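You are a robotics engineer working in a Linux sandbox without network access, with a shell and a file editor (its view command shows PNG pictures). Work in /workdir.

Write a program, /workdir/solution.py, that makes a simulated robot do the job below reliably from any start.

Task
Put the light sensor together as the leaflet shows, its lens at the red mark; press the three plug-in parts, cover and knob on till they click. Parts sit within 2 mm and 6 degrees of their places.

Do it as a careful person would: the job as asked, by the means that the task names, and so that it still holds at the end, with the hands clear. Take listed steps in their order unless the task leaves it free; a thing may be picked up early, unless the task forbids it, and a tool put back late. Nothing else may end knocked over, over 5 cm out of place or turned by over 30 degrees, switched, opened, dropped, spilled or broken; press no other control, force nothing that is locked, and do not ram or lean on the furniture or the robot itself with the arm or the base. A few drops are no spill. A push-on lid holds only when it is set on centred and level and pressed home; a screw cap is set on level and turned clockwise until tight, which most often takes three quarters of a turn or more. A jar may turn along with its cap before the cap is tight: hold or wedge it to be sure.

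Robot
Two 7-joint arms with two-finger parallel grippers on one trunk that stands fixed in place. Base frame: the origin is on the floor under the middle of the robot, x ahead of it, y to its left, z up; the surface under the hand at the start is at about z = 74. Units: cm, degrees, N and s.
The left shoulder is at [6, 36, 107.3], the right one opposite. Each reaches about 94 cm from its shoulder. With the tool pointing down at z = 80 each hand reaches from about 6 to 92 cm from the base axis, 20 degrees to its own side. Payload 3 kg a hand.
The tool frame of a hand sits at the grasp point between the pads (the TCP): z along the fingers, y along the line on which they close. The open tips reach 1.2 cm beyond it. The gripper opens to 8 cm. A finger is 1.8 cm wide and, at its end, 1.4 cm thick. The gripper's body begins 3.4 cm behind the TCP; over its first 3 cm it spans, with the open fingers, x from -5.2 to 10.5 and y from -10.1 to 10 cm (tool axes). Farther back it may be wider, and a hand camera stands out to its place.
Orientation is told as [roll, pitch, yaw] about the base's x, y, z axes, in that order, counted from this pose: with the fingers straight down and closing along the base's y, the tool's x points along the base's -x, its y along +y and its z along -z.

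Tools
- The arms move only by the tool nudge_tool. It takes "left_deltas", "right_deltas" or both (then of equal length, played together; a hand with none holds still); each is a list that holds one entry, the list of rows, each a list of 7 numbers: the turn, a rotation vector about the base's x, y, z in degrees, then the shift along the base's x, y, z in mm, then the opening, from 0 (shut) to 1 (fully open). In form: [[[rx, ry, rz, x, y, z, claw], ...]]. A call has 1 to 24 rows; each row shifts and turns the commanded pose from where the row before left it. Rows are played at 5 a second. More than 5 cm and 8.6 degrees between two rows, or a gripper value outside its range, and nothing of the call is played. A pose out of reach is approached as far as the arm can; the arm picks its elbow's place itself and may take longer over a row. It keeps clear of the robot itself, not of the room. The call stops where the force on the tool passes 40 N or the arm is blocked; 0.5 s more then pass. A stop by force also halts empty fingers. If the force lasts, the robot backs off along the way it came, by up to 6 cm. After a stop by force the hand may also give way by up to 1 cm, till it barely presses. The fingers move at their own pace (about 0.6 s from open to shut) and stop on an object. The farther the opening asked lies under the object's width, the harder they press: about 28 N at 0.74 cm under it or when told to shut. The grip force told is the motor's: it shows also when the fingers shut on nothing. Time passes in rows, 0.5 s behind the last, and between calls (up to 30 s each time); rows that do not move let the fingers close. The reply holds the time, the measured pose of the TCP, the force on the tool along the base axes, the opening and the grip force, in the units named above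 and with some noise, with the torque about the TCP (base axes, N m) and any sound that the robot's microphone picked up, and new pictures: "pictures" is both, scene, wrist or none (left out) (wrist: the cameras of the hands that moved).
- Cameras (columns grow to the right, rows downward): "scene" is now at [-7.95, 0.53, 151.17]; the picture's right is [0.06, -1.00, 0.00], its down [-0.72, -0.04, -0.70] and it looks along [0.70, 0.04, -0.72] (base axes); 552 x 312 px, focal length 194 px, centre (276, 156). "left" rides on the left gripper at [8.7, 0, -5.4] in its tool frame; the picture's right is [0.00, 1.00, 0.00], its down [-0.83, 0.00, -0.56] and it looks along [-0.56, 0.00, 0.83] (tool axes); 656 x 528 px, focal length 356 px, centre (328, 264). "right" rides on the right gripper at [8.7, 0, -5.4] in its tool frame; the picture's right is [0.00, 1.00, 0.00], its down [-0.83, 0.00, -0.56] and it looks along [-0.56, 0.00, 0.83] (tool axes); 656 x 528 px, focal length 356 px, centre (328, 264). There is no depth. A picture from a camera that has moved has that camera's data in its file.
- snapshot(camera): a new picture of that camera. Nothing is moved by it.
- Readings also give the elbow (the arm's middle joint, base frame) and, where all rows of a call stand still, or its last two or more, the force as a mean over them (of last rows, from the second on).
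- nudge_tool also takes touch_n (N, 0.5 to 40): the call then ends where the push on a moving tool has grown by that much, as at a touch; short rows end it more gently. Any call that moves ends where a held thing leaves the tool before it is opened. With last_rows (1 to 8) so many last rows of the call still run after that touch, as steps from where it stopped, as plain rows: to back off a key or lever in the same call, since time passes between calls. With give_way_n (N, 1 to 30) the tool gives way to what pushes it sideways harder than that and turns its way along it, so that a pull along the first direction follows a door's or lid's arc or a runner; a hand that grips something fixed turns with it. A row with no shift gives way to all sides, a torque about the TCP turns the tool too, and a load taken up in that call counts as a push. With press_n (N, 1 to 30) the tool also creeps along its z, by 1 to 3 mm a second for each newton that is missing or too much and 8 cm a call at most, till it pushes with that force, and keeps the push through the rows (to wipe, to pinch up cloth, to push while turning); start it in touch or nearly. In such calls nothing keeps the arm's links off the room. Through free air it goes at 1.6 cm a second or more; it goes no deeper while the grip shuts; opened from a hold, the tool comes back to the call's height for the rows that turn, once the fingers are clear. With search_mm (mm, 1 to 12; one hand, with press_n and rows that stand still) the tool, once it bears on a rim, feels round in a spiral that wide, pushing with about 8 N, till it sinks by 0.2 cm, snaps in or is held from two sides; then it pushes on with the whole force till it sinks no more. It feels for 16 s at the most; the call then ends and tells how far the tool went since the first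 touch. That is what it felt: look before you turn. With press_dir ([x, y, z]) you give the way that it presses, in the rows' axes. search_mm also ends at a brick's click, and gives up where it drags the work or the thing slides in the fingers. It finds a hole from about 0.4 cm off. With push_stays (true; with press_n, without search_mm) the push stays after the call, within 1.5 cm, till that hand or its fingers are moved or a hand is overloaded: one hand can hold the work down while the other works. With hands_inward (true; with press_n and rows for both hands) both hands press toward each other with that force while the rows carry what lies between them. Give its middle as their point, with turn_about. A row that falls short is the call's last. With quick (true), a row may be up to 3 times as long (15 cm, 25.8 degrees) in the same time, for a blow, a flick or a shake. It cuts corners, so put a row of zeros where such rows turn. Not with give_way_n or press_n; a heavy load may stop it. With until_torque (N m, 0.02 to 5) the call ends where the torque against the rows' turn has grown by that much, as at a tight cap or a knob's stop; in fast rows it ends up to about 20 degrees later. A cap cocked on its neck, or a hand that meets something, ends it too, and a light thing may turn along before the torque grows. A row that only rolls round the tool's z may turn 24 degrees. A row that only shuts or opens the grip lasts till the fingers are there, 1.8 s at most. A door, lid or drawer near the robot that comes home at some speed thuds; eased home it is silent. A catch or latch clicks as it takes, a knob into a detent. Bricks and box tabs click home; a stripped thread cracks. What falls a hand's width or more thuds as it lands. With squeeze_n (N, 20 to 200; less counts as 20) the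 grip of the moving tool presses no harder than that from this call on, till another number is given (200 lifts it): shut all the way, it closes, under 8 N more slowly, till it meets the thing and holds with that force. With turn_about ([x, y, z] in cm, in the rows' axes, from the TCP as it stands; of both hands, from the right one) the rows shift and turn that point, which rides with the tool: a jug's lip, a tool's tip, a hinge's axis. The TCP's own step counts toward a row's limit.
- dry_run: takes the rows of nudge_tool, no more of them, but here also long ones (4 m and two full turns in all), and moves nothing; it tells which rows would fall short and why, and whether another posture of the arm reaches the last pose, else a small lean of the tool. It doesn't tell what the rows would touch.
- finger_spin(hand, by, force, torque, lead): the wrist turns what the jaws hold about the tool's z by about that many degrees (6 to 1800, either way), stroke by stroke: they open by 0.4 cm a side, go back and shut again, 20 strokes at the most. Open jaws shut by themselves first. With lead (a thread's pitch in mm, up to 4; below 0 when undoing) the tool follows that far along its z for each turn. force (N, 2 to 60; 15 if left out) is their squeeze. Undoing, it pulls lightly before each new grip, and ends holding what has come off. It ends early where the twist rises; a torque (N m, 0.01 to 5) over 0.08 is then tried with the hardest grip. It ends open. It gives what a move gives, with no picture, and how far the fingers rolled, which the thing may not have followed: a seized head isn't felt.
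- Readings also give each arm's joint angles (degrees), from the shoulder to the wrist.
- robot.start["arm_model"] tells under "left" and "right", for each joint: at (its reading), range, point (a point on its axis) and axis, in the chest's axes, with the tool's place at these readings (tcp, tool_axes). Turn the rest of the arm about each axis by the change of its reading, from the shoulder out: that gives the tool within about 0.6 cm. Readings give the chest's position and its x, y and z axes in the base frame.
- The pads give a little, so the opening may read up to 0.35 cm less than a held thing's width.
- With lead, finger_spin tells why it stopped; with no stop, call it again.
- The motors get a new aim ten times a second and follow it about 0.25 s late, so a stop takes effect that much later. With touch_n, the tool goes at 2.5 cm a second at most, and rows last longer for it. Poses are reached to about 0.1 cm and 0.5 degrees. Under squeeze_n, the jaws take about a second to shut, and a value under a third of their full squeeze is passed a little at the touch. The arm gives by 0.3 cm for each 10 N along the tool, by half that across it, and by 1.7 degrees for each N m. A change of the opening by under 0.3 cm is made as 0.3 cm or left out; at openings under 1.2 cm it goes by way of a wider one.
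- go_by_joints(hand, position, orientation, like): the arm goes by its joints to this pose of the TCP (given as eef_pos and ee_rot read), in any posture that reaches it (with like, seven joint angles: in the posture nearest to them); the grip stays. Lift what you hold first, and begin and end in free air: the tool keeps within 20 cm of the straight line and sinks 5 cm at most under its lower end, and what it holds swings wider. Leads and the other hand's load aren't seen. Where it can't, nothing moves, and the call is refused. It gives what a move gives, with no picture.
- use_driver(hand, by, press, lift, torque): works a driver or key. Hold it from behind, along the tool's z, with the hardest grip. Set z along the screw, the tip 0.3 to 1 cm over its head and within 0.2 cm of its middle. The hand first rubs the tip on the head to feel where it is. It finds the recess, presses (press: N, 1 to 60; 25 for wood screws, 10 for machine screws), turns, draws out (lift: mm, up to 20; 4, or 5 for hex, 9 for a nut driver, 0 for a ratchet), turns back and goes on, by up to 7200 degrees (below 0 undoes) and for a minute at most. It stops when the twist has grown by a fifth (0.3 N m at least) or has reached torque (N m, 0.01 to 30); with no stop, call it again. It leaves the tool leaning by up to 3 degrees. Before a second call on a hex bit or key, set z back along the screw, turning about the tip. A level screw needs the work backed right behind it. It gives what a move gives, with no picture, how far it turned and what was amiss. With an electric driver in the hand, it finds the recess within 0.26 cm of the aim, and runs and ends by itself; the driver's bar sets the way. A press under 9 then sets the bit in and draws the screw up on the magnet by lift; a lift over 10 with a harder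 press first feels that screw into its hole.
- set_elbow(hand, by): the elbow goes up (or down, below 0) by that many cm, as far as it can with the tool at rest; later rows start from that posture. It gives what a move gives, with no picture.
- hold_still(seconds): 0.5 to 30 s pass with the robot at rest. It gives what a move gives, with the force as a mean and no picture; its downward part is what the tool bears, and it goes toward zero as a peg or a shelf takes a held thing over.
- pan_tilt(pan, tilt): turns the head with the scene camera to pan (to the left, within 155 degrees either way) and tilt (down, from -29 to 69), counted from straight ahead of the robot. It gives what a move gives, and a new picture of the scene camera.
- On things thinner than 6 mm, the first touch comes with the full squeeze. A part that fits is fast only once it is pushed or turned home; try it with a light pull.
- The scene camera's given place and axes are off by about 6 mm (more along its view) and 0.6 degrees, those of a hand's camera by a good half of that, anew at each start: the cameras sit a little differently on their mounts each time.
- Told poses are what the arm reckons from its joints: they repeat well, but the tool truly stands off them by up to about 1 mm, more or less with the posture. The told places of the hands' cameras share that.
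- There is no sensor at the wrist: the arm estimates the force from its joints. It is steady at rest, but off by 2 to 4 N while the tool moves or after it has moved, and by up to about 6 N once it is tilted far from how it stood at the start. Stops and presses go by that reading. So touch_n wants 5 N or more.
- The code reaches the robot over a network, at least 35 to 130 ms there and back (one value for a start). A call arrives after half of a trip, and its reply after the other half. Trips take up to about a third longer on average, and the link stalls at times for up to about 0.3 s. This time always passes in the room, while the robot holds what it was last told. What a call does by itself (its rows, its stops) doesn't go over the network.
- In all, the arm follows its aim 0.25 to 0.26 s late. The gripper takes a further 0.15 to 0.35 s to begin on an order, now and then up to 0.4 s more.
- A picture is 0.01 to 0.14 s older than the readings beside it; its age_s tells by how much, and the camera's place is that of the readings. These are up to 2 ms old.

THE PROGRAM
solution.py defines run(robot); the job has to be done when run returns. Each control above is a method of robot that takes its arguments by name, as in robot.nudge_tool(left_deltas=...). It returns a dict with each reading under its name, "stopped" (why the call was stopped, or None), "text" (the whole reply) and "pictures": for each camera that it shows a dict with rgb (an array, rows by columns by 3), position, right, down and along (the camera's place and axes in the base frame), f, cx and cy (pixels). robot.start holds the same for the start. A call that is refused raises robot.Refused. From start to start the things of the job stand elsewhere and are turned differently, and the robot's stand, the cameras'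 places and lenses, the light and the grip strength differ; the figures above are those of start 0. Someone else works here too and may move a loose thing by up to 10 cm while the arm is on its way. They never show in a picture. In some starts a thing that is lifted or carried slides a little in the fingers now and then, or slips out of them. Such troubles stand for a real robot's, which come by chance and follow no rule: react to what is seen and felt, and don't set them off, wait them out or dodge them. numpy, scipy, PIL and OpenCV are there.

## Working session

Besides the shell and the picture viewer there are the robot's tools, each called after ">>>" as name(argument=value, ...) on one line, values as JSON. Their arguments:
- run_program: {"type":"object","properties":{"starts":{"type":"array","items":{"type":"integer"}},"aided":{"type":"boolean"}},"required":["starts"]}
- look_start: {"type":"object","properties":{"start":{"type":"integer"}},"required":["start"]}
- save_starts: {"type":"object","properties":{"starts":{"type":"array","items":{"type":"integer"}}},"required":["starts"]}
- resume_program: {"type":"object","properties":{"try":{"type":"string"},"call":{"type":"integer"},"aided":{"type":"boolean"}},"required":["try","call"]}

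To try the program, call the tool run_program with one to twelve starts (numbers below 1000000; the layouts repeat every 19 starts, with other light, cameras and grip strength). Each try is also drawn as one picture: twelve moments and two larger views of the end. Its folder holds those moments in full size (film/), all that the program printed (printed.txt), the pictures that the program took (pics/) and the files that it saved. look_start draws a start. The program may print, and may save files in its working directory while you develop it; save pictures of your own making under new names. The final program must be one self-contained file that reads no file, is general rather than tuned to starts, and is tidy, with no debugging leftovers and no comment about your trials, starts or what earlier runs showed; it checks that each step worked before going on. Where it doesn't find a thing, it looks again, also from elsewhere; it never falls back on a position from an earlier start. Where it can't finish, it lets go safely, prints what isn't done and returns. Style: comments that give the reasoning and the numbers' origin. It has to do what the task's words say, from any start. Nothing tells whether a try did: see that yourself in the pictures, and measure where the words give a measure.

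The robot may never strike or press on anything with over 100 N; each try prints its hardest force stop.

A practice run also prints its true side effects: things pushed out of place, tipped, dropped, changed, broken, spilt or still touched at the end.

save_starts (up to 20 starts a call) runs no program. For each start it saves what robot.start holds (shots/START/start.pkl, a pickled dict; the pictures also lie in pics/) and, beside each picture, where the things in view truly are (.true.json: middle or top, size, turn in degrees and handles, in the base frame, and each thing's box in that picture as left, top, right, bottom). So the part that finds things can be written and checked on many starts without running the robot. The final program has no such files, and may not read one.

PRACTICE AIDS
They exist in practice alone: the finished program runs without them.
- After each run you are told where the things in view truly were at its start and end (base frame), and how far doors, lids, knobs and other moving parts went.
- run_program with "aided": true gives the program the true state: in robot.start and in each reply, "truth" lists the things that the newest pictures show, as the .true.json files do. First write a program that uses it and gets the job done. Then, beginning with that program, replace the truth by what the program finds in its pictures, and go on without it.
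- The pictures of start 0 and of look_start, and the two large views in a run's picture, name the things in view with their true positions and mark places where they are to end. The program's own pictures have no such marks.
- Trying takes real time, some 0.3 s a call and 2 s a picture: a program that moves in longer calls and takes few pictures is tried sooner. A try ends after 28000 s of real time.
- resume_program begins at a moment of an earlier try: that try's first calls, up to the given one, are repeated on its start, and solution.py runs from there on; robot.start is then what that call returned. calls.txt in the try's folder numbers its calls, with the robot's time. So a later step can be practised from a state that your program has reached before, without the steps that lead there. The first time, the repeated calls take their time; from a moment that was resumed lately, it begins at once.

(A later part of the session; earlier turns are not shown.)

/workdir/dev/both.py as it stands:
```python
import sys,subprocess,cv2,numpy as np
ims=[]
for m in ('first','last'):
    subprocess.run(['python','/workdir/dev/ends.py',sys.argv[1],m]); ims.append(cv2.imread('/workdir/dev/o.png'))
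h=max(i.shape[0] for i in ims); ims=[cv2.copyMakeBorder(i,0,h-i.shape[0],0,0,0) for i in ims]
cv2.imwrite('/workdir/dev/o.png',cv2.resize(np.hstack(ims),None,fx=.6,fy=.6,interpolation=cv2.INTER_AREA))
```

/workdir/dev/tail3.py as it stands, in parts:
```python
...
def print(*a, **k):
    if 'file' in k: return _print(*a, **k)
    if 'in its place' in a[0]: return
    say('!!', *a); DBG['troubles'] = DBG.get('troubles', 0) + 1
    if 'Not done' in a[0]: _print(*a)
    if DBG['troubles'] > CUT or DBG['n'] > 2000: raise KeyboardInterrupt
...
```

View /workdir/dev/o.png

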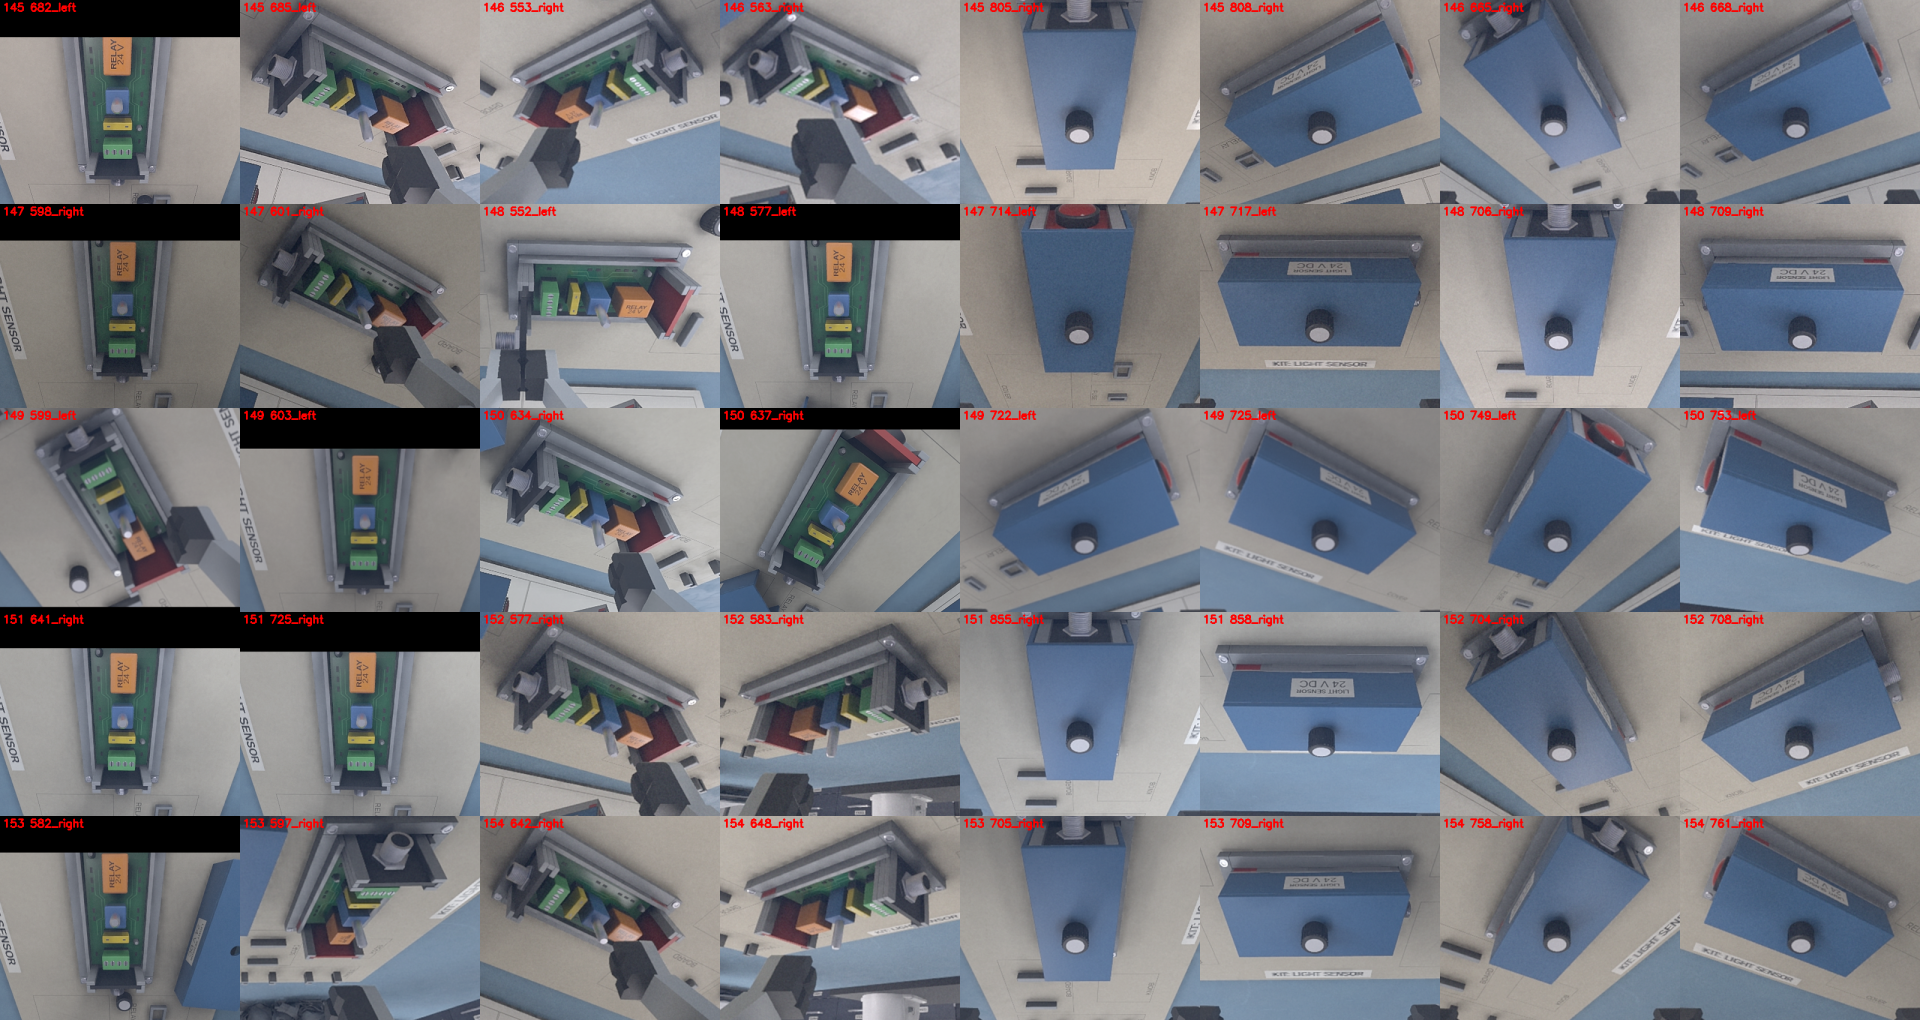

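View /workdir/runs/041_start154/film.png

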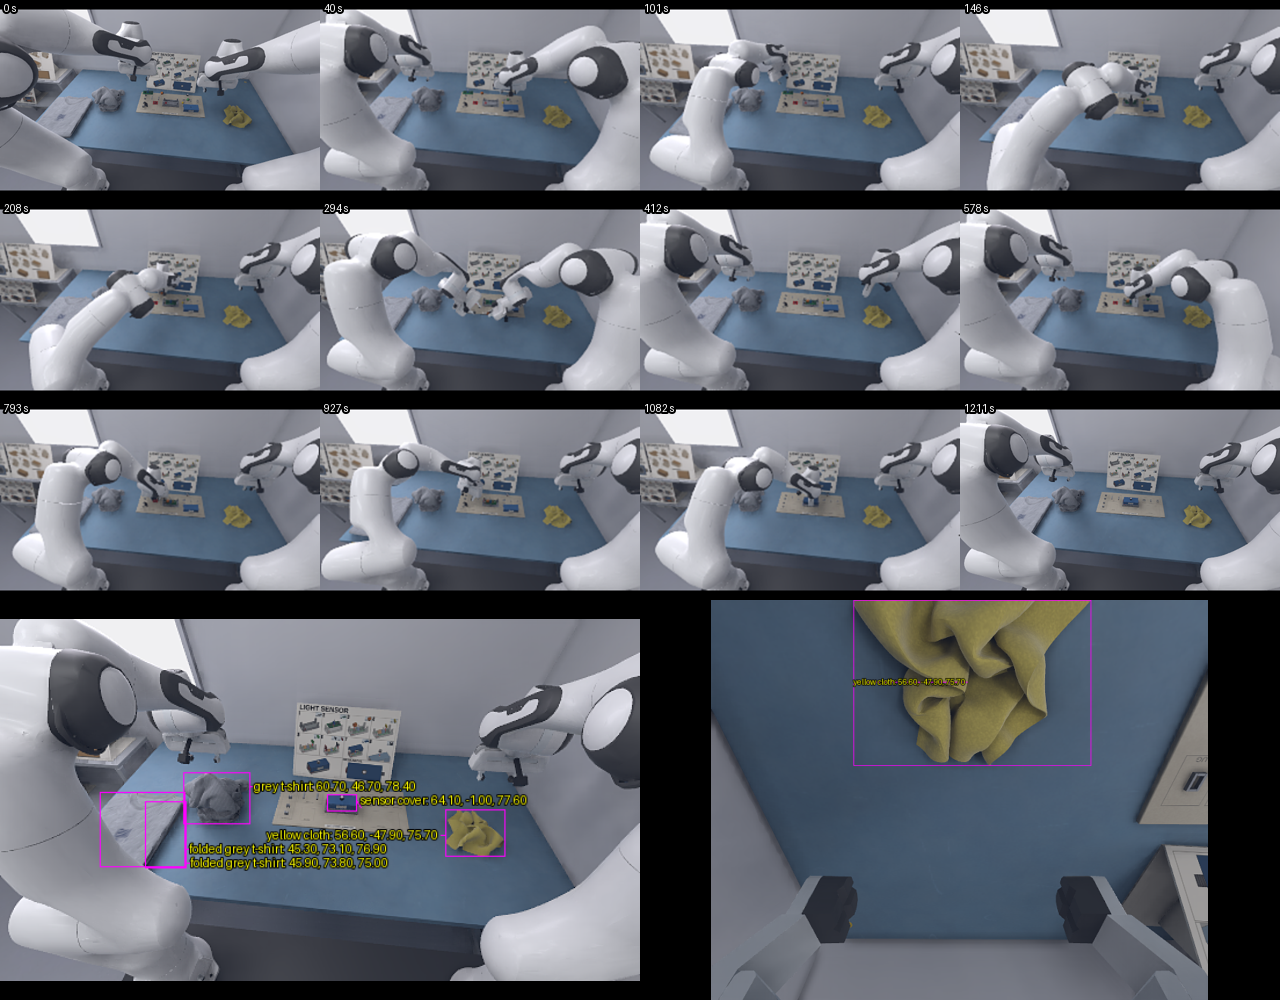

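>>> run_program(starts=[155,156,157,158,159,160,161,162,163,164])

```text
start 155: the program ran to its end; ended at 1239 s after 720 calls; force stops 1, the hardest at 40 N; side effects: none; picture: runs/042_start155/film.png
truly, at the start (base frame, cm): lens panel middle [60.4, 24.9, 75.2], turned 141.0 degrees; socket panel middle [77.1, 9.4, 74.8], turned 136.0 degrees; circuit board middle [70.7, 23.1, 77.6], turned -143.0 degrees; relay middle [59.8, 20.7, 75.5], turned -1.0 degrees; blade fuse middle [77.1, 11.4, 74.3], turned 22.0 degrees; terminal plug middle [68.3, 0.9, 75.3], turned 169.0 degrees; sensor cover middle [59.5, -6.0, 76.1], turned -88.0 degrees; trimmer knob middle [69.4, 12.9, 75.4], turned 46.0 degrees; yellow cloth middle [56.6, -38.0, 75.7], its own corners [[66.7, -35.4, 74.8], [64.6, -43.5, 74.1], [51.4, -41.5, 74.1], [51.7, -27.9, 74.1]], 29% lying open; sensor base middle [64.0, 9.0, 76.7], turned -90.0 degrees; sensor kit board middle [64.0, 9.0, 75.1], turned -90.0 degrees; grey t-shirt middle [60.7, 56.7, 78.4], its own corners (two of the hem, then the upper outer ends) [[61.6, 47.3, 74.4], [58.8, 57.7, 74.2], [73.6, 48.6, 75.2], [54.8, 49.8, 74.1]], the middle of its top edge [64.0, 67.7, 74.4], 12% lying open; sensor leaflet middle [91.1, 10.4, 87.3], turned -90.0 degrees
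truly, at the end (base frame, cm): socket panel middle [64.1, 3.3, 76.8], turned -90.0 degrees; sensor cover middle [64.1, 9.0, 77.6], turned -90.0 degrees; trimmer knob middle [64.0, 9.0, 79.7], turned -27.0 degrees; grey t-shirt middle [60.7, 56.7, 78.4], its own corners (two of the hem, then the upper outer ends) [[61.6, 47.3, 74.4], [58.8, 57.7, 74.2], [73.6, 48.6, 75.2], [54.8, 49.8, 74.1]], the middle of its top edge [64.0, 67.7, 74.4], 12% lying open; yellow cloth middle [56.6, -38.0, 75.7], its own corners [[66.7, -35.4, 74.8], [64.6, -43.5, 74.1], [51.4, -41.5, 74.1], [51.7, -27.9, 74.1]], 29% lying open; folded grey t-shirt middle [45.4, 83.1, 76.9], turned -89.0 degrees; folded grey t-shirt middle [45.9, 83.7, 75.0], turned -91.0 degrees
board: in its place
relay: in its place, with a click
fuse: in its place, with a click
plug: in its place, with a click
lens panel: in its place
socket panel: in its place
cover: in its place, with a click
knob: in its place, with a click

start 156: the program ran to its end; ended at 1906 s after 1074 calls; force stops 0; side effects: none; picture: runs/042_start156/film.png
truly, at the start (base frame, cm): lens panel middle [68.7, 15.5, 75.7], turned 90.0 degrees; socket panel middle [62.0, 17.1, 75.6], turned 99.0 degrees; circuit board middle [74.6, 20.3, 76.9], turned 90.0 degrees; relay middle [74.5, -10.7, 75.5], turned -133.0 degrees; blade fuse middle [67.1, -9.0, 75.1], turned -100.0 degrees; terminal plug middle [73.0, 2.0, 75.3], turned 157.0 degrees; sensor cover middle [59.1, -22.4, 76.1], turned -125.0 degrees; trimmer knob middle [70.3, -12.6, 75.4], turned 139.0 degrees; grey t-shirt middle [60.7, 46.7, 78.4], its own corners (two of the hem, then the upper outer ends) [[61.6, 37.3, 74.4], [58.8, 47.7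, 74.2], [73.6, 38.6, 75.2], [54.8, 39.8, 74.1]], the middle of its top edge [64.0, 57.7, 74.4], 12% lying open; sensor base middle [64.0, -1.0, 76.7], turned -90.0 degrees; sensor kit board middle [64.0, -1.0, 75.1], turned -90.0 degrees; yellow cloth middle [56.6, -48.0, 75.7], its own corners [[66.7, -45.4, 74.8], [64.6, -53.5, 74.1], [51.4, -51.5, 74.1], [51.7, -37.9, 74.1]], 29% lying open
truly, at the end (base frame, cm): lens panel middle [64.0, 4.4, 76.8], turned -90.0 degrees; socket panel middle [64.0, -6.6, 76.8], turned -90.0 degrees; circuit board middle [64.1, -1.0, 77.7], turned -90.0 degrees; relay middle [64.1, 1.4, 77.0], turned 90.0 degrees; blade fuse middle [64.1, -2.6, 76.8], turned -90.0 degrees; terminal plug middle [64.1, -4.3, 76.9], turned -90.0 degrees; sensor cover middle [64.1, -1.0, 77.6], turned -90.0 degrees; trimmer knob middle [64.1, -1.0, 79.7], turned 158.0 degrees; grey t-shirt middle [60.7, 46.7, 78.4], its own corners (two of the hem, then the upper outer ends) [[61.6, 37.3, 74.4], [58.8, 47.7, 74.2], [73.6, 38.6, 75.2], [54.8, 39.8, 74.1]], the middle of its top edge [64.0, 57.7, 74.4], 12% lying open; yellow cloth middle [56.6, -48.0, 75.7], its own corners [[66.7, -45.4, 74.8], [64.6, -53.5, 74.1], [51.4, -51.5, 74.1], [51.7, -37.9, 74.1]], 29% lying open; folded grey t-shirt middle [45.4, 73.1, 76.9], turned -89.0 degrees; folded grey t-shirt middle [45.9, 73.7, 75.0], turned -91.0 degrees
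board: in its place
relay: in its place, with a click
fuse: in its place, with a click
plug: in its place, with a click
lens panel: the lens panel isn't where it was thought to be
lens panel: the lens panel has moved
lens panel: the lens panel has moved
lens panel: in its place
socket panel: in its place
cover: in its place, with a click
knob: in its place, with a click

start 157: the program ran to its end; ended at 1176 s after 701 calls; force stops 0; side effects: none; picture: runs/042_start157/film.png
truly, at the start (base frame, cm): lens panel middle [73.5, 14.9, 76.5], turned -90.0 degrees; socket panel middle [65.0, 13.8, 76.5], turned -90.0 degrees; circuit board middle [75.4, 10.7, 77.5], turned -175.0 degrees; relay middle [82.0, -10.1, 75.1], turned 91.0 degrees; blade fuse middle [81.7, -16.1, 74.3], turned -149.0 degrees; terminal plug middle [76.8, -17.4, 75.3], turned -47.0 degrees; sensor cover middle [66.7, -27.2, 76.1], turned -111.0 degrees; trimmer knob middle [75.2, -5.1, 75.4], turned 171.0 degrees; grey t-shirt middle [65.7, 41.7, 78.4], its own corners (two of the hem, then the upper outer ends) [[66.6, 32.3, 74.4], [63.8, 42.8, 74.2], [78.6, 33.7, 75.2], [59.7, 34.8, 74.1]], the middle of its top edge [68.9, 52.8, 74.4], 12% lying open; yellow cloth middle [61.6, -52.9, 75.7], its own corners [[71.7, -50.4, 74.8], [69.7, -58.4, 74.1], [56.4, -56.5, 74.1], [56.7, -42.9, 74.1]], 29% lying open; sensor base middle [69.0, -6.0, 76.7], turned -90.0 degrees; sensor kit board middle [69.0, -6.0, 75.1], turned -90.0 degrees
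truly, at the end (base frame, cm): socket panel middle [69.1, -11.7, 76.8], turned -90.0 degrees; sensor cover middle [69.1, -6.0, 77.6], turned -90.0 degrees; grey t-shirt middle [65.7, 41.7, 78.4], its own corners (two of the hem, then the upper outer ends) [[66.6, 32.3, 74.4], [63.8, 42.8, 74.2], [78.6, 33.7, 75.2], [59.7, 34.8, 74.1]], the middle of its top edge [68.9, 52.8, 74.4], 12% lying open; yellow cloth middle [61.6, -52.9, 75.7], its own corners [[71.7, -50.4, 74.8], [69.7, -58.4, 74.1], [56.4, -56.5, 74.1], [56.7, -42.9, 74.1]], 29% lying open; folded grey t-shirt middle [50.3, 68.1, 76.9], turned -89.0 degrees; folded grey t-shirt middle [50.9, 68.8, 75.0], turned -91.0 degrees
board: in its place
relay: the relay has slipped out of the left hand
relay: the relay isn't where it was thought to be
relay: in its place, with a click
fuse: in its place, with a click
plug: in its place, with a click
lens panel: in its place
socket panel: in its place
cover: in its place, with a click
knob: in its place, with a click

start 158: the program ran to its end; ended at 1295 s after 713 calls; force stops 0; side effects: none; picture: runs/042_start158/film.png
truly, at the start (base frame, cm): lens panel middle [73.9, 16.1, 75.2], turned 176.0 degrees; socket panel middle [73.1, 1.3, 75.7], turned -74.0 degrees; circuit board middle [62.9, 11.7, 76.9], turned -55.0 degrees; relay middle [73.3, -16.9, 75.5], turned 155.0 degrees; blade fuse middle [76.3, -21.1, 74.3], turned -14.0 degrees; terminal plug middle [71.5, -7.2, 75.3], turned 159.0 degrees; sensor cover middle [61.4, -14.3, 76.1], turned -89.0 degrees; trimmer knob middle [76.5, 10.9, 74.8], turned -95.0 degrees; yellow cloth middle [56.6, -47.9, 75.7], its own corners [[66.7, -45.4, 74.8], [64.6, -53.4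, 74.1], [51.4, -51.5, 74.1], [51.7, -37.9, 74.1]], 29% lying open; sensor base middle [64.0, -1.0, 76.7], turned -90.0 degrees; sensor leaflet middle [89.3, 2.1, 87.3], turned -89.0 degrees; sensor kit board middle [64.0, -1.0, 75.1], turned -90.0 degrees; grey t-shirt middle [60.7, 46.7, 78.4], its own corners (two of the hem, then the upper outer ends) [[61.6, 37.3, 74.4], [58.8, 47.8, 74.2], [73.6, 38.7, 75.2], [54.7, 39.8, 74.1]], the middle of its top edge [63.9, 57.8, 74.4], 12% lying open
truly, at the end (base frame, cm): socket panel middle [64.0, -6.7, 76.8], turned -90.0 degrees; sensor cover middle [64.0, -1.1, 77.6], turned -90.0 degrees; trimmer knob middle [64.1, -1.1, 79.7], turned -39.0 degrees; grey t-shirt middle [60.7, 46.7, 78.4], its own corners (two of the hem, then the upper outer ends) [[61.6, 37.3, 74.4], [58.8, 47.8, 74.2], [73.6, 38.7, 75.2], [54.7, 39.8, 74.1]], the middle of its top edge [63.9, 57.8, 74.4], 12% lying open; yellow cloth middle [56.6, -47.9, 75.7], its own corners [[66.7, -45.4, 74.8], [64.6, -53.4, 74.1], [51.4, -51.5, 74.1], [51.7, -37.9, 74.1]], 29% lying open; folded grey t-shirt middle [45.3, 73.1, 76.9], turned -89.0 degrees; folded grey t-shirt middle [45.9, 73.8, 75.0], turned -91.0 degrees
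board: in its place
relay: in its place, with a click
fuse: in its place, with a click
plug: in its place, with a click
lens panel: in its place
socket panel: the left hand fell short of its aim
socket panel: in its place
cover: in its place, with a click
knob: in its place, with a click

start 159: the program ran to its end; ended at 1138 s after 669 calls; force stops 0; side effects: none; picture: runs/042_start159/film.png
truly, at the start (base frame, cm): lens panel middle [65.2, 30.2, 76.5], turned 116.0 degrees; socket panel middle [60.6, 25.0, 75.7], turned -147.0 degrees; circuit board middle [68.5, 21.5, 77.7], turned -90.0 degrees; relay middle [74.5, -7.7, 75.5], turned -171.0 degrees; blade fuse middle [76.1, 12.6, 74.3], turned 26.0 degrees; terminal plug middle [71.5, 9.1, 75.3], turned -42.0 degrees; sensor cover middle [59.7, -8.9, 76.1], turned -130.0 degrees; trimmer knob middle [58.8, 0.1, 75.4], turned 143.0 degrees; grey t-shirt middle [60.7, 56.7, 78.4], its own corners (two of the hem, then the upper outer ends) [[61.5, 47.3, 74.4], [58.8, 57.8, 74.2], [73.6, 48.7, 75.2], [54.7, 49.8, 74.1]], the middle of its top edge [63.9, 67.8, 74.4], 12% lying open; sensor base middle [64.0, 9.0, 76.7], turned -90.0 degrees; sensor kit board middle [64.0, 9.0, 75.1], turned -90.0 degrees; yellow cloth middle [56.6, -37.9, 75.7], its own corners [[66.7, -35.4, 74.8], [64.6, -43.4, 74.1], [51.4, -41.5, 74.1], [51.7, -27.9, 74.1]], 29% lying open; sensor leaflet middle [89.1, 2.3, 87.3], turned -90.0 degrees
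truly, at the end (base frame, cm): socket panel middle [64.0, 3.2, 76.8], turned -90.0 degrees; sensor cover middle [64.0, 8.9, 77.6], turned -90.0 degrees; trimmer knob middle [64.1, 9.0, 79.7], turned -141.0 degrees; grey t-shirt middle [60.7, 56.7, 78.4], its own corners (two of the hem, then the upper outer ends) [[61.5, 47.3, 74.4], [58.8, 57.8, 74.2], [73.6, 48.7, 75.2], [54.7, 49.8, 74.1]], the middle of its top edge [63.9, 67.8, 74.4], 12% lying open; yellow cloth middle [56.6, -37.9, 75.7], its own corners [[66.7, -35.4, 74.8], [64.6, -43.4, 74.1], [51.4, -41.5, 74.1], [51.7, -27.9, 74.1]], 29% lying open; folded grey t-shirt middle [45.3, 83.1, 76.9], turned -89.0 degrees; folded grey t-shirt middle [45.9, 83.8, 75.0], turned -91.0 degrees
board: in its place
relay: in its place, with a click
fuse: in its place, with a click
plug: in its place, with a click
lens panel: in its place
socket panel: in its place
cover: in its place, with a click
knob: in its place, with a click

start 160: the program ran to its end; ended at 1110 s after 675 calls; force stops 0; side effects: none; picture: runs/042_start160/film.png
truly, at the start (base frame, cm): lens panel middle [74.1, 14.8, 75.2], turned 172.0 degrees; socket panel middle [59.5, 14.8, 75.7], turned -103.0 degrees; circuit board middle [73.9, 5.5, 77.1], turned -72.0 degrees; relay middle [76.3, -5.1, 75.0], turned -81.0 degrees; blade fuse middle [71.1, -16.3, 75.1], turned 38.0 degrees; terminal plug middle [67.2, -19.7, 75.3], turned -46.0 degrees; sensor cover middle [60.8, -19.7, 76.1], turned 78.0 degrees; trimmer knob middle [71.2, -7.1, 75.4], turned -117.0 degrees; sensor base middle [64.0, -1.0, 76.7], turned -90.0 degrees; yellow cloth middle [56.6, -48.0, 75.7], its own corners [[66.7, -45.4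, 74.8], [64.6, -53.5, 74.1], [51.4, -51.5, 74.1], [51.7, -37.9, 74.1]], 29% lying open; grey t-shirt middle [60.7, 46.7, 78.4], its own corners (two of the hem, then the upper outer ends) [[61.6, 37.3, 74.4], [58.8, 47.7, 74.2], [73.6, 38.6, 75.2], [54.8, 39.8, 74.1]], the middle of its top edge [64.0, 57.7, 74.4], 12% lying open; sensor kit board middle [64.0, -1.0, 75.1], turned -90.0 degrees; sensor leaflet middle [90.3, -2.6, 87.3], turned -89.0 degrees
truly, at the end (base frame, cm): socket panel middle [64.0, -6.6, 76.8], turned -90.0 degrees; circuit board middle [64.1, -0.9, 77.7], turned -90.0 degrees; relay middle [64.1, 1.5, 77.0], turned 90.0 degrees; blade fuse middle [64.1, -2.5, 76.8], turned -90.0 degrees; terminal plug middle [64.1, -4.2, 76.9], turned -90.0 degrees; sensor cover middle [64.1, -1.0, 77.6], turned 90.0 degrees; trimmer knob middle [64.1, -0.9, 79.7], turned -179.0 degrees; grey t-shirt middle [60.7, 46.7, 78.4], its own corners (two of the hem, then the upper outer ends) [[61.6, 37.3, 74.4], [58.8, 47.7, 74.2], [73.6, 38.6, 75.2], [54.8, 39.8, 74.1]], the middle of its top edge [64.0, 57.7, 74.4], 12% lying open; yellow cloth middle [56.6, -48.0, 75.7], its own corners [[66.7, -45.4, 74.8], [64.6, -53.5, 74.1], [51.4, -51.5, 74.1], [51.7, -37.9, 74.1]], 29% lying open; folded grey t-shirt middle [45.4, 73.1, 76.9], turned -89.0 degrees; folded grey t-shirt middle [45.9, 73.7, 75.0], turned -91.0 degrees
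board: in its place
relay: in its place, with a click
fuse: in its place, with a click
plug: in its place, with a click
lens panel: in its place
socket panel: in its place
cover: in its place, with a click
knob: in its place, with a click

start 161: the program ran to its end; ended at 1094 s after 627 calls; force stops 0; side effects: none; picture: runs/042_start161/film.png
truly, at the start (base frame, cm): lens panel middle [79.1, -0.3, 75.2], turned -178.0 degrees; socket panel middle [63.0, 22.2, 75.7], turned 160.0 degrees; circuit board middle [75.5, 16.4, 76.9], turned 177.0 degrees; relay middle [75.6, 8.5, 75.5], turned -136.0 degrees; blade fuse middle [79.7, 11.3, 75.1], turned -3.0 degrees; terminal plug middle [69.4, -14.9, 75.3], turned 115.0 degrees; sensor cover middle [65.0, -7.3, 76.1], turned 171.0 degrees; trimmer knob middle [73.9, 4.9, 75.4], turned -87.0 degrees; grey t-shirt middle [65.7, 51.7, 78.4], its own corners (two of the hem, then the upper outer ends) [[66.5, 42.3, 74.4], [63.8, 52.8, 74.2], [78.6, 43.7, 75.2], [59.7, 44.8, 74.1]], the middle of its top edge [68.9, 62.8, 74.4], 12% lying open; sensor base middle [69.0, 4.0, 76.7], turned -90.0 degrees; sensor kit board middle [69.0, 4.0, 75.1], turned -90.0 degrees; yellow cloth middle [61.6, -42.9, 75.7], its own corners [[71.7, -40.4, 74.8], [69.6, -48.4, 74.1], [56.4, -46.5, 74.1], [56.7, -32.9, 74.1]], 29% lying open
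truly, at the end (base frame, cm): lens panel middle [69.1, 9.3, 76.8], turned -90.0 degrees; sensor cover middle [69.1, 4.0, 77.6], turned 90.0 degrees; trimmer knob middle [69.0, 4.0, 79.7], turned -90.0 degrees; grey t-shirt middle [65.7, 51.7, 78.4], its own corners (two of the hem, then the upper outer ends) [[66.5, 42.3, 74.4], [63.8, 52.8, 74.2], [78.6, 43.7, 75.2], [59.7, 44.8, 74.1]], the middle of its top edge [68.9, 62.8, 74.4], 12% lying open; yellow cloth middle [61.6, -42.9, 75.7], its own corners [[71.7, -40.4, 74.8], [69.6, -48.4, 74.1], [56.4, -46.5, 74.1], [56.7, -32.9, 74.1]], 29% lying open; folded grey t-shirt middle [50.3, 78.1, 76.9], turned -89.0 degrees; folded grey t-shirt middle [50.9, 78.8, 75.0], turned -91.0 degrees
board: in its place
relay: in its place, with a click
fuse: in its place, with a click
plug: in its place, with a click
lens panel: in its place
socket panel: in its place
cover: in its place, with a click
knob: in its place, with a click

start 162: the program ran to its end; ended at 1121 s after 659 calls; force stops 0; side effects: none; picture: runs/042_start162/film.png
truly, at the start (base frame, cm): lens panel middle [70.5, 6.6, 75.2], turned 84.0 degrees; socket panel middle [61.1, 4.9, 75.7], turned 53.0 degrees; circuit board middle [73.6, -6.9, 76.9], turned -87.0 degrees; relay middle [62.6, 8.7, 75.5], turned -60.0 degrees; blade fuse middle [66.5, -16.1, 75.1], turned -77.0 degrees; terminal plug middle [71.4, -17.7, 75.3], turned -89.0 degrees; sensor cover middle [60.6, -23.0, 76.1], turned 96.0 degrees; trimmer knob middle [74.6, 1.5, 75.4], turned 168.0 degrees; yellow cloth middle [56.6, -52.9, 75.7], its own corners [[66.7, -50.4, 74.8], [64.7, -58.4, 74.1], [51.4, -56.5, 74.1], [51.7, -42.9, 74.1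]], 29% lying open; sensor base middle [64.0, -6.0, 76.7], turned -90.0 degrees; sensor kit board middle [64.0, -6.0, 75.1], turned -90.0 degrees; sensor leaflet middle [90.9, 1.8, 87.3], turned -93.0 degrees; grey t-shirt middle [60.7, 41.7, 78.4], its own corners (two of the hem, then the upper outer ends) [[61.6, 32.3, 74.4], [58.8, 42.8, 74.2], [73.6, 33.7, 75.2], [54.7, 34.8, 74.1]], the middle of its top edge [63.9, 52.8, 74.4], 12% lying open
truly, at the end (base frame, cm): socket panel middle [64.1, -11.7, 76.8], turned -90.0 degrees; sensor cover middle [64.1, -6.0, 77.6], turned 90.0 degrees; trimmer knob middle [64.1, -6.0, 79.7], turned 77.0 degrees; grey t-shirt middle [60.7, 41.7, 78.4], its own corners (two of the hem, then the upper outer ends) [[61.6, 32.3, 74.4], [58.8, 42.8, 74.2], [73.6, 33.7, 75.2], [54.7, 34.8, 74.1]], the middle of its top edge [63.9, 52.8, 74.4], 12% lying open; yellow cloth middle [56.6, -52.9, 75.7], its own corners [[66.7, -50.4, 74.8], [64.7, -58.4, 74.1], [51.4, -56.5, 74.1], [51.7, -42.9, 74.1]], 29% lying open; folded grey t-shirt middle [45.3, 68.1, 76.9], turned -89.0 degrees; folded grey t-shirt middle [45.9, 68.8, 75.0], turned -91.0 degrees
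board: in its place
relay: in its place, with a click
fuse: in its place, with a click
plug: in its place, with a click
lens panel: in its place
socket panel: in its place
cover: in its place, with a click
knob: in its place, with a click

start 163: the program ran to its end; ended at 1439 s after 808 calls; force stops 0; side effects: none; picture: runs/042_start163/film.png
truly, at the start (base frame, cm): lens panel middle [74.3, 16.7, 75.2], turned 7.0 degrees; socket panel middle [78.1, 14.4, 75.7], turned -2.0 degrees; circuit board middle [65.3, 12.1, 76.9], turned -161.0 degrees; relay middle [74.2, 3.1, 75.5], turned -21.0 degrees; blade fuse middle [78.5, -22.8, 75.1], turned 37.0 degrees; terminal plug middle [78.3, -2.7, 75.3], turned 2.0 degrees; sensor cover middle [64.3, -21.2, 76.1], turned -103.0 degrees; trimmer knob middle [78.4, -14.1, 75.4], turned -177.0 degrees; yellow cloth middle [61.6, -47.9, 75.7], its own corners [[71.7, -45.4, 74.8], [69.6, -53.4, 74.1], [56.4, -51.5, 74.1], [56.7, -37.9, 74.1]], 29% lying open; sensor base middle [69.0, -1.0, 76.7], turned -90.0 degrees; sensor kit board middle [69.0, -1.0, 75.1], turned -90.0 degrees; grey t-shirt middle [65.7, 46.7, 78.4], its own corners (two of the hem, then the upper outer ends) [[66.6, 37.3, 74.4], [63.8, 47.8, 74.2], [78.6, 38.7, 75.2], [59.7, 39.8, 74.1]], the middle of its top edge [68.9, 57.8, 74.4], 12% lying open; sensor leaflet middle [92.9, -6.9, 87.3], turned -86.0 degrees
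truly, at the end (base frame, cm): socket panel middle [69.1, -6.7, 76.8], turned -90.0 degrees; sensor cover middle [69.1, -1.0, 77.6], turned -90.0 degrees; grey t-shirt middle [65.7, 46.7, 78.4], its own corners (two of the hem, then the upper outer ends) [[66.6, 37.3, 74.4], [63.8, 47.8, 74.2], [78.6, 38.7, 75.2], [59.7, 39.8, 74.1]], the middle of its top edge [68.9, 57.8, 74.4], 12% lying open; yellow cloth middle [61.6, -47.9, 75.7], its own corners [[71.7, -45.4, 74.8], [69.6, -53.4, 74.1], [56.4, -51.5, 74.1], [56.7, -37.9, 74.1]], 29% lying open; folded grey t-shirt middle [50.3, 73.1, 76.9], turned -89.0 degrees; folded grey t-shirt middle [50.9, 73.8, 75.0], turned -91.0 degrees
board: in its place
relay: stopped in row 12 (left hand): the held thing left the tool; the commanded pose is now the measured one
relay: the relay isn't where it was thought to be
relay: in its place, with a click
fuse: in its place, with a click
plug: the right arm can't reach there
plug: the right arm can't reach there
plug: the right arm can't reach there
plug: stopped in row 5 (right hand): the held thing left the tool; the commanded pose is now the measured one
plug: in its place, with a click
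lens panel: in its place
socket panel: in its place
cover: in its place, with a click
knob: in its place, with a click

start 164: the program ran to its end; ended at 1158 s after 666 calls; force stops 0; side effects: none; picture: runs/042_start164/film.png
truly, at the start (base frame, cm): lens panel middle [76.7, 10.0, 75.2], turned 60.0 degrees; socket panel middle [65.0, 23.8, 76.5], turned -90.0 degrees; circuit board middle [75.0, 18.4, 77.6], turned -144.0 degrees; relay middle [67.0, 13.7, 75.5], turned 3.0 degrees; blade fuse middle [75.5, -2.3, 75.1], turned 138.0 degrees; terminal plug middle [81.7, -4.2, 74.5], turned -30.0 degrees; sensor cover middle [64.8, -15.9, 76.1], turned -146.0 degrees; trimmer knob middle [71.8, -6.3, 75.4], turned 124.0 degrees; grey t-shirt middle [65.7, 51.7, 78.4], its own corners (two of the hem, then the upper outer ends) [[66.5, 42.3, 74.4], [63.8, 52.8, 74.2], [78.6, 43.7, 75.2], [59.7, 44.8, 74.1]], the middle of its top edge [68.9, 62.8, 74.4], 12% lying open; yellow cloth middle [61.6, -42.9, 75.7], its own corners [[71.7, -40.4, 74.8], [69.6, -48.4, 74.1], [56.4, -46.5, 74.1], [56.7, -32.9, 74.1]], 29% lying open; sensor base middle [69.0, 4.0, 76.7], turned -90.0 degrees; sensor kit board middle [69.0, 4.0, 75.1], turned -90.0 degrees
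truly, at the end (base frame, cm): lens panel middle [69.1, 9.3, 76.8], turned -90.0 degrees; socket panel middle [69.1, -1.6, 76.8], turned -90.0 degrees; circuit board middle [69.0, 4.1, 77.7], turned -90.0 degrees; relay middle [69.0, 6.5, 77.0], turned 90.0 degrees; blade fuse middle [69.0, 2.5, 76.8], turned -90.0 degrees; terminal plug middle [69.0, 0.8, 76.9], turned 90.0 degrees; sensor cover middle [69.1, 4.0, 77.6], turned -90.0 degrees; trimmer knob middle [69.0, 4.1, 79.7], turned -140.0 degrees; grey t-shirt middle [65.7, 51.7, 78.4], its own corners (two of the hem, then the upper outer ends) [[66.5, 42.3, 74.4], [63.8, 52.8, 74.2], [78.6, 43.7, 75.2], [59.7, 44.8, 74.1]], the middle of its top edge [68.9, 62.8, 74.4], 12% lying open; yellow cloth middle [61.6, -42.9, 75.7], its own corners [[71.7, -40.4, 74.8], [69.6, -48.4, 74.1], [56.4, -46.5, 74.1], [56.7, -32.9, 74.1]], 29% lying open; folded grey t-shirt middle [50.3, 78.1, 76.9], turned -89.0 degrees; folded grey t-shirt middle [50.9, 78.8, 75.0], turned -91.0 degrees
board: in its place
relay: the relay has moved
relay: the relay isn't where it was thought to be
relay: in its place, with a click
fuse: in its place, with a click
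plug: in its place, with a click
lens panel: in its place
socket panel: in its place
cover: in its place, with a click
knob: in its place, with a click
```

```bash
cd /workdir && python dev/both.py 042; grep -v "nudge_tool$\|dry_run$\|go_by_joints$" runs/042_start155/calls.txt | head; ls runs/042_start155; cmp solution.py dev/final_041.py && echo same
```

```text
calls.txt
film
film.png
pics
printed.txt
solution.py
same
```

View /workdir/dev/o.png

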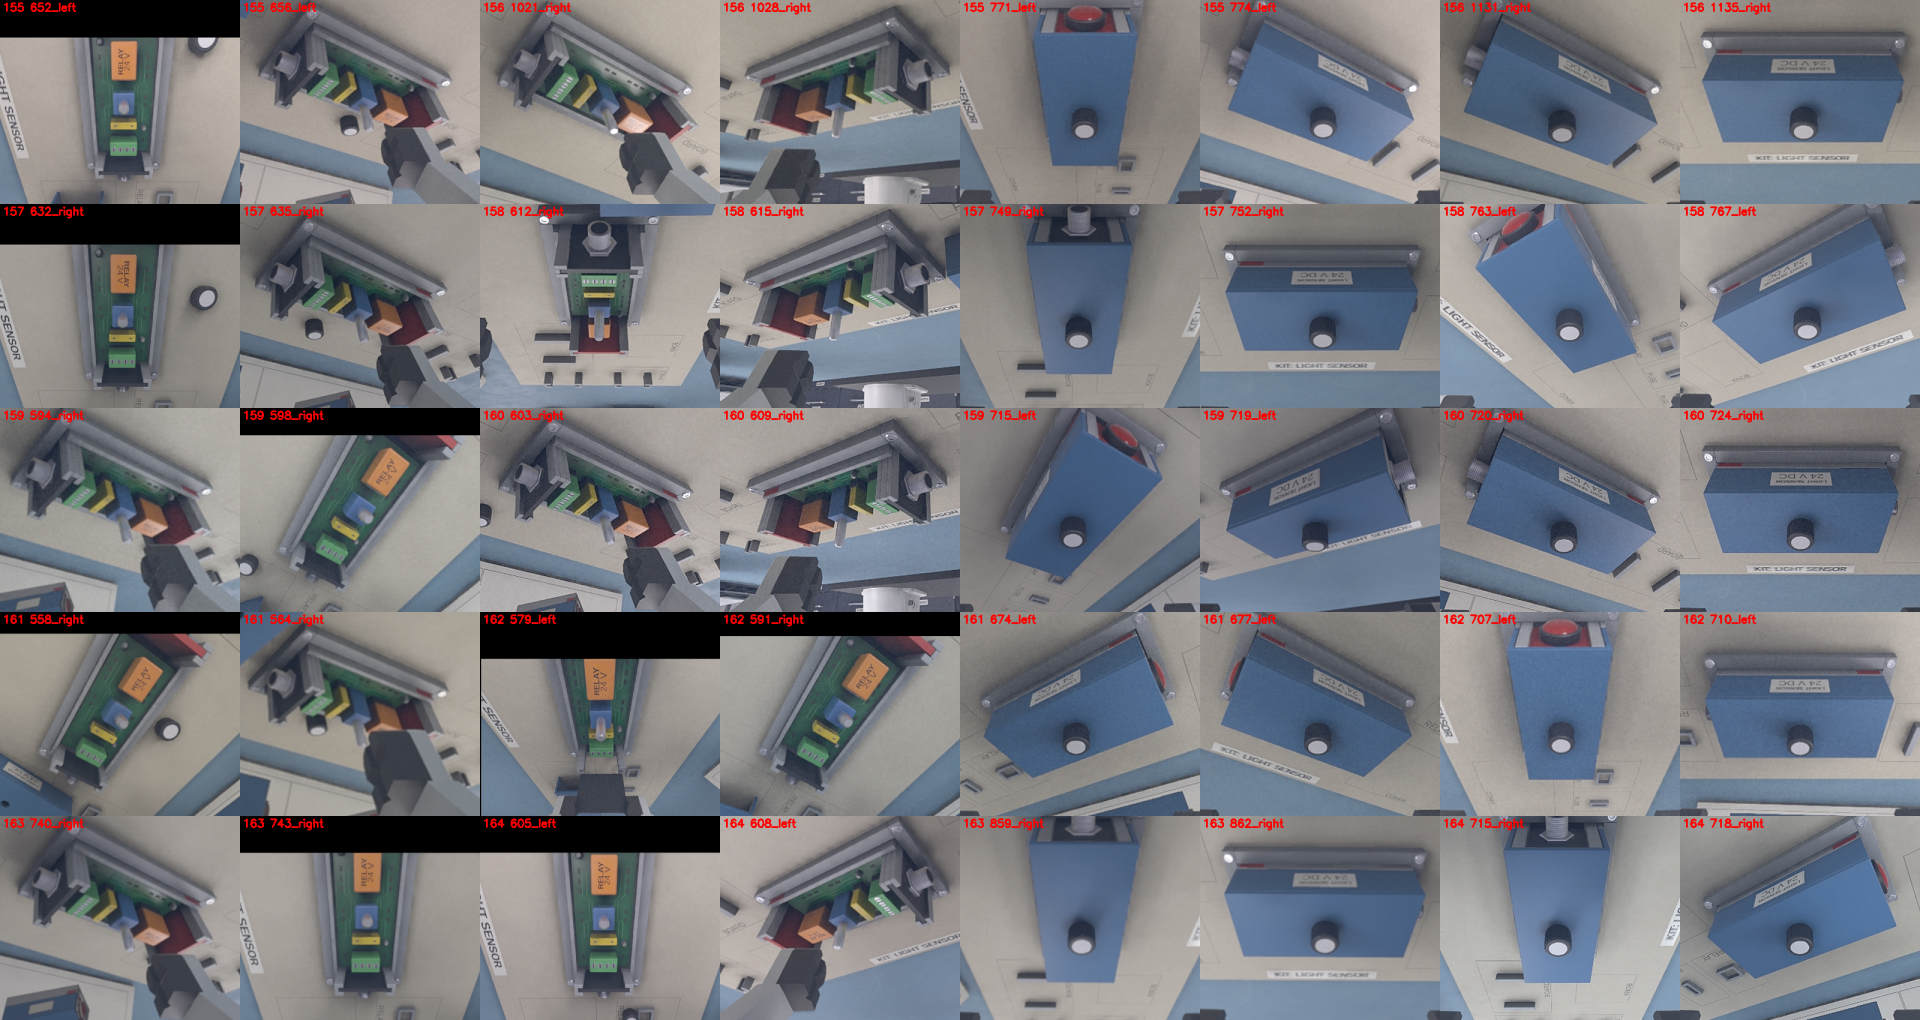

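```bash
cd /workdir && python - <<'E'
import glob,cv2,numpy as np
fs=sorted(glob.glob('runs/042_start156/pics/*.png'),key=lambda f:int(f.split('/')[-1].split('_')[0]))
fs=[f for f in fs if 420<=int(f.split('/')[-1].split('_')[0])<=900]
print(len(fs)); fs=fs[::max(1,len(fs)//48+ (len(fs)%48>0))][:48]
ims=[]
for f in fs:
    im=cv2.resize(cv2.imread(f),(240,193),interpolation=cv2.INTER_AREA); im=(255*(im/255)**.8).astype('u1'); cv2.putText(im,f.split('/')[-1][:-4],(3,14),0,.5,(0,0,255),1); ims.append(im)
while len(ims)%8: ims.append(ims[0]*0)
cv2.imwrite('dev/o.png',np.vstack([np.hstack(ims[i:i+8]) for i in range(0,len(ims),8)]))
E
```

```text
81
```

View /workdir/dev/o.png

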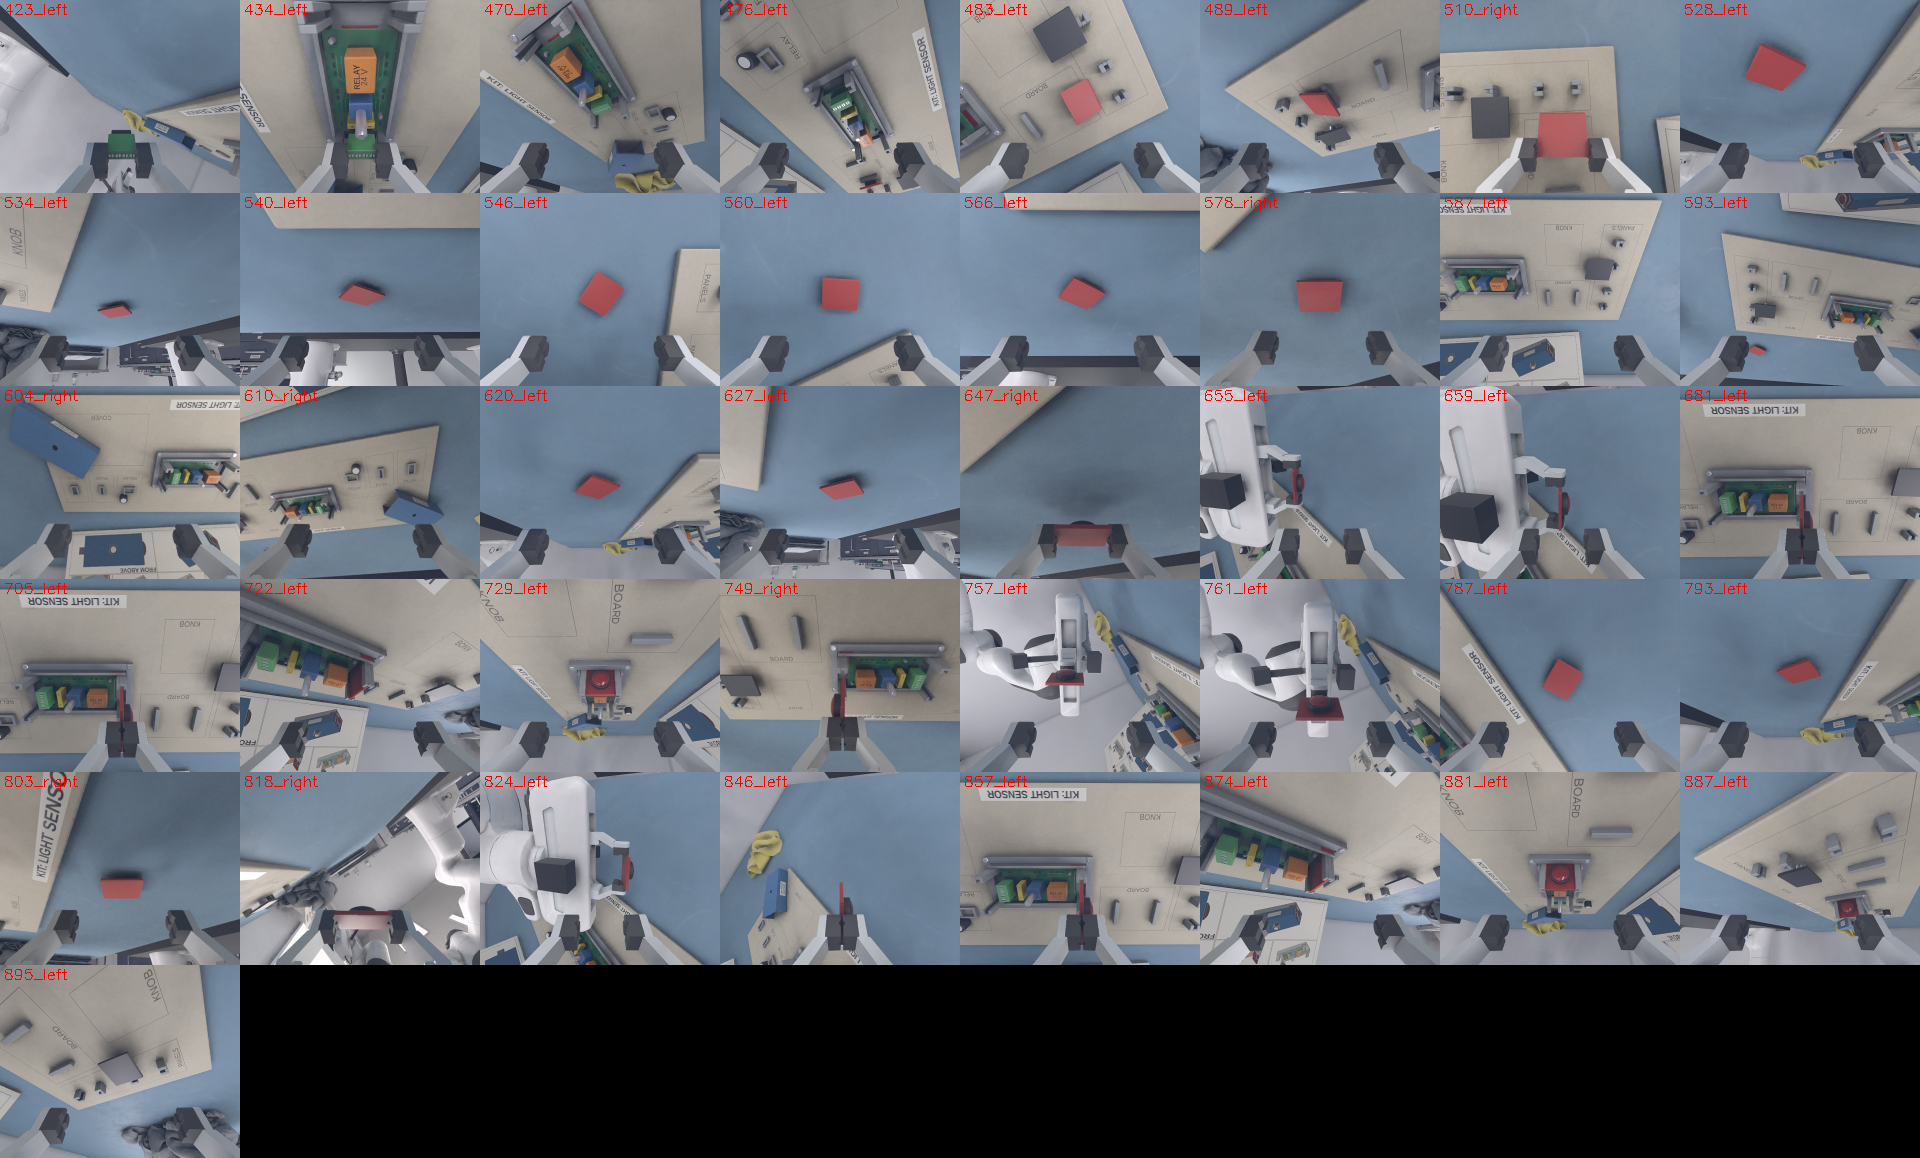

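```bash
cd /workdir && cmp solution.py runs/042_start164/solution.py && echo "identical to the tried file"; head -22 solution.py; grep -n -i "start [0-9]\|trial\|earlier run\|debug\|TODO\|open(\|np.load\|imread" solution.py; wc -l solution.py; rm -rf __pycache__ log.txt
```

```text
identical to the tried file
"""Puts the light sensor together in the leaflet's order: circuit board, relay, fuse, plug, lens panel
(at the red mark), socket panel, cover, knob.

Every part is known as a set of convex solids. Fitting these to the hand cameras' pictures tells where
a part lies, how it sits in the fingers and whether it is home. A part that lies on its side changes
hands on the way, so that it comes upright. No step relies on the one before it: each begins with a
look, so a part that has been moved or has slipped is simply found and taken again.
"""
import contextlib
import functools
import itertools
from collections import Counter
from typing import NamedTuple

import cv2
import numpy as np
from scipy.ndimage import gaussian_filter
from scipy.spatial import ConvexHull
from scipy.spatial.transform import Rotation

HANDS = ("left", "right")
X, Y, Z = np.eye(3)
1342:        best["cost"], todo = np.inf, np.arange(len(grasps))
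1344:            todo = todo[best["cost"][todo] > grasps["cost"][todo] + penalty]
1345:            tried = grasps[todo]
1353:            better = tried["cost"] < best["cost"][todo]
1354:            best[todo[better]] = tried[better]
2429 solution.py
```

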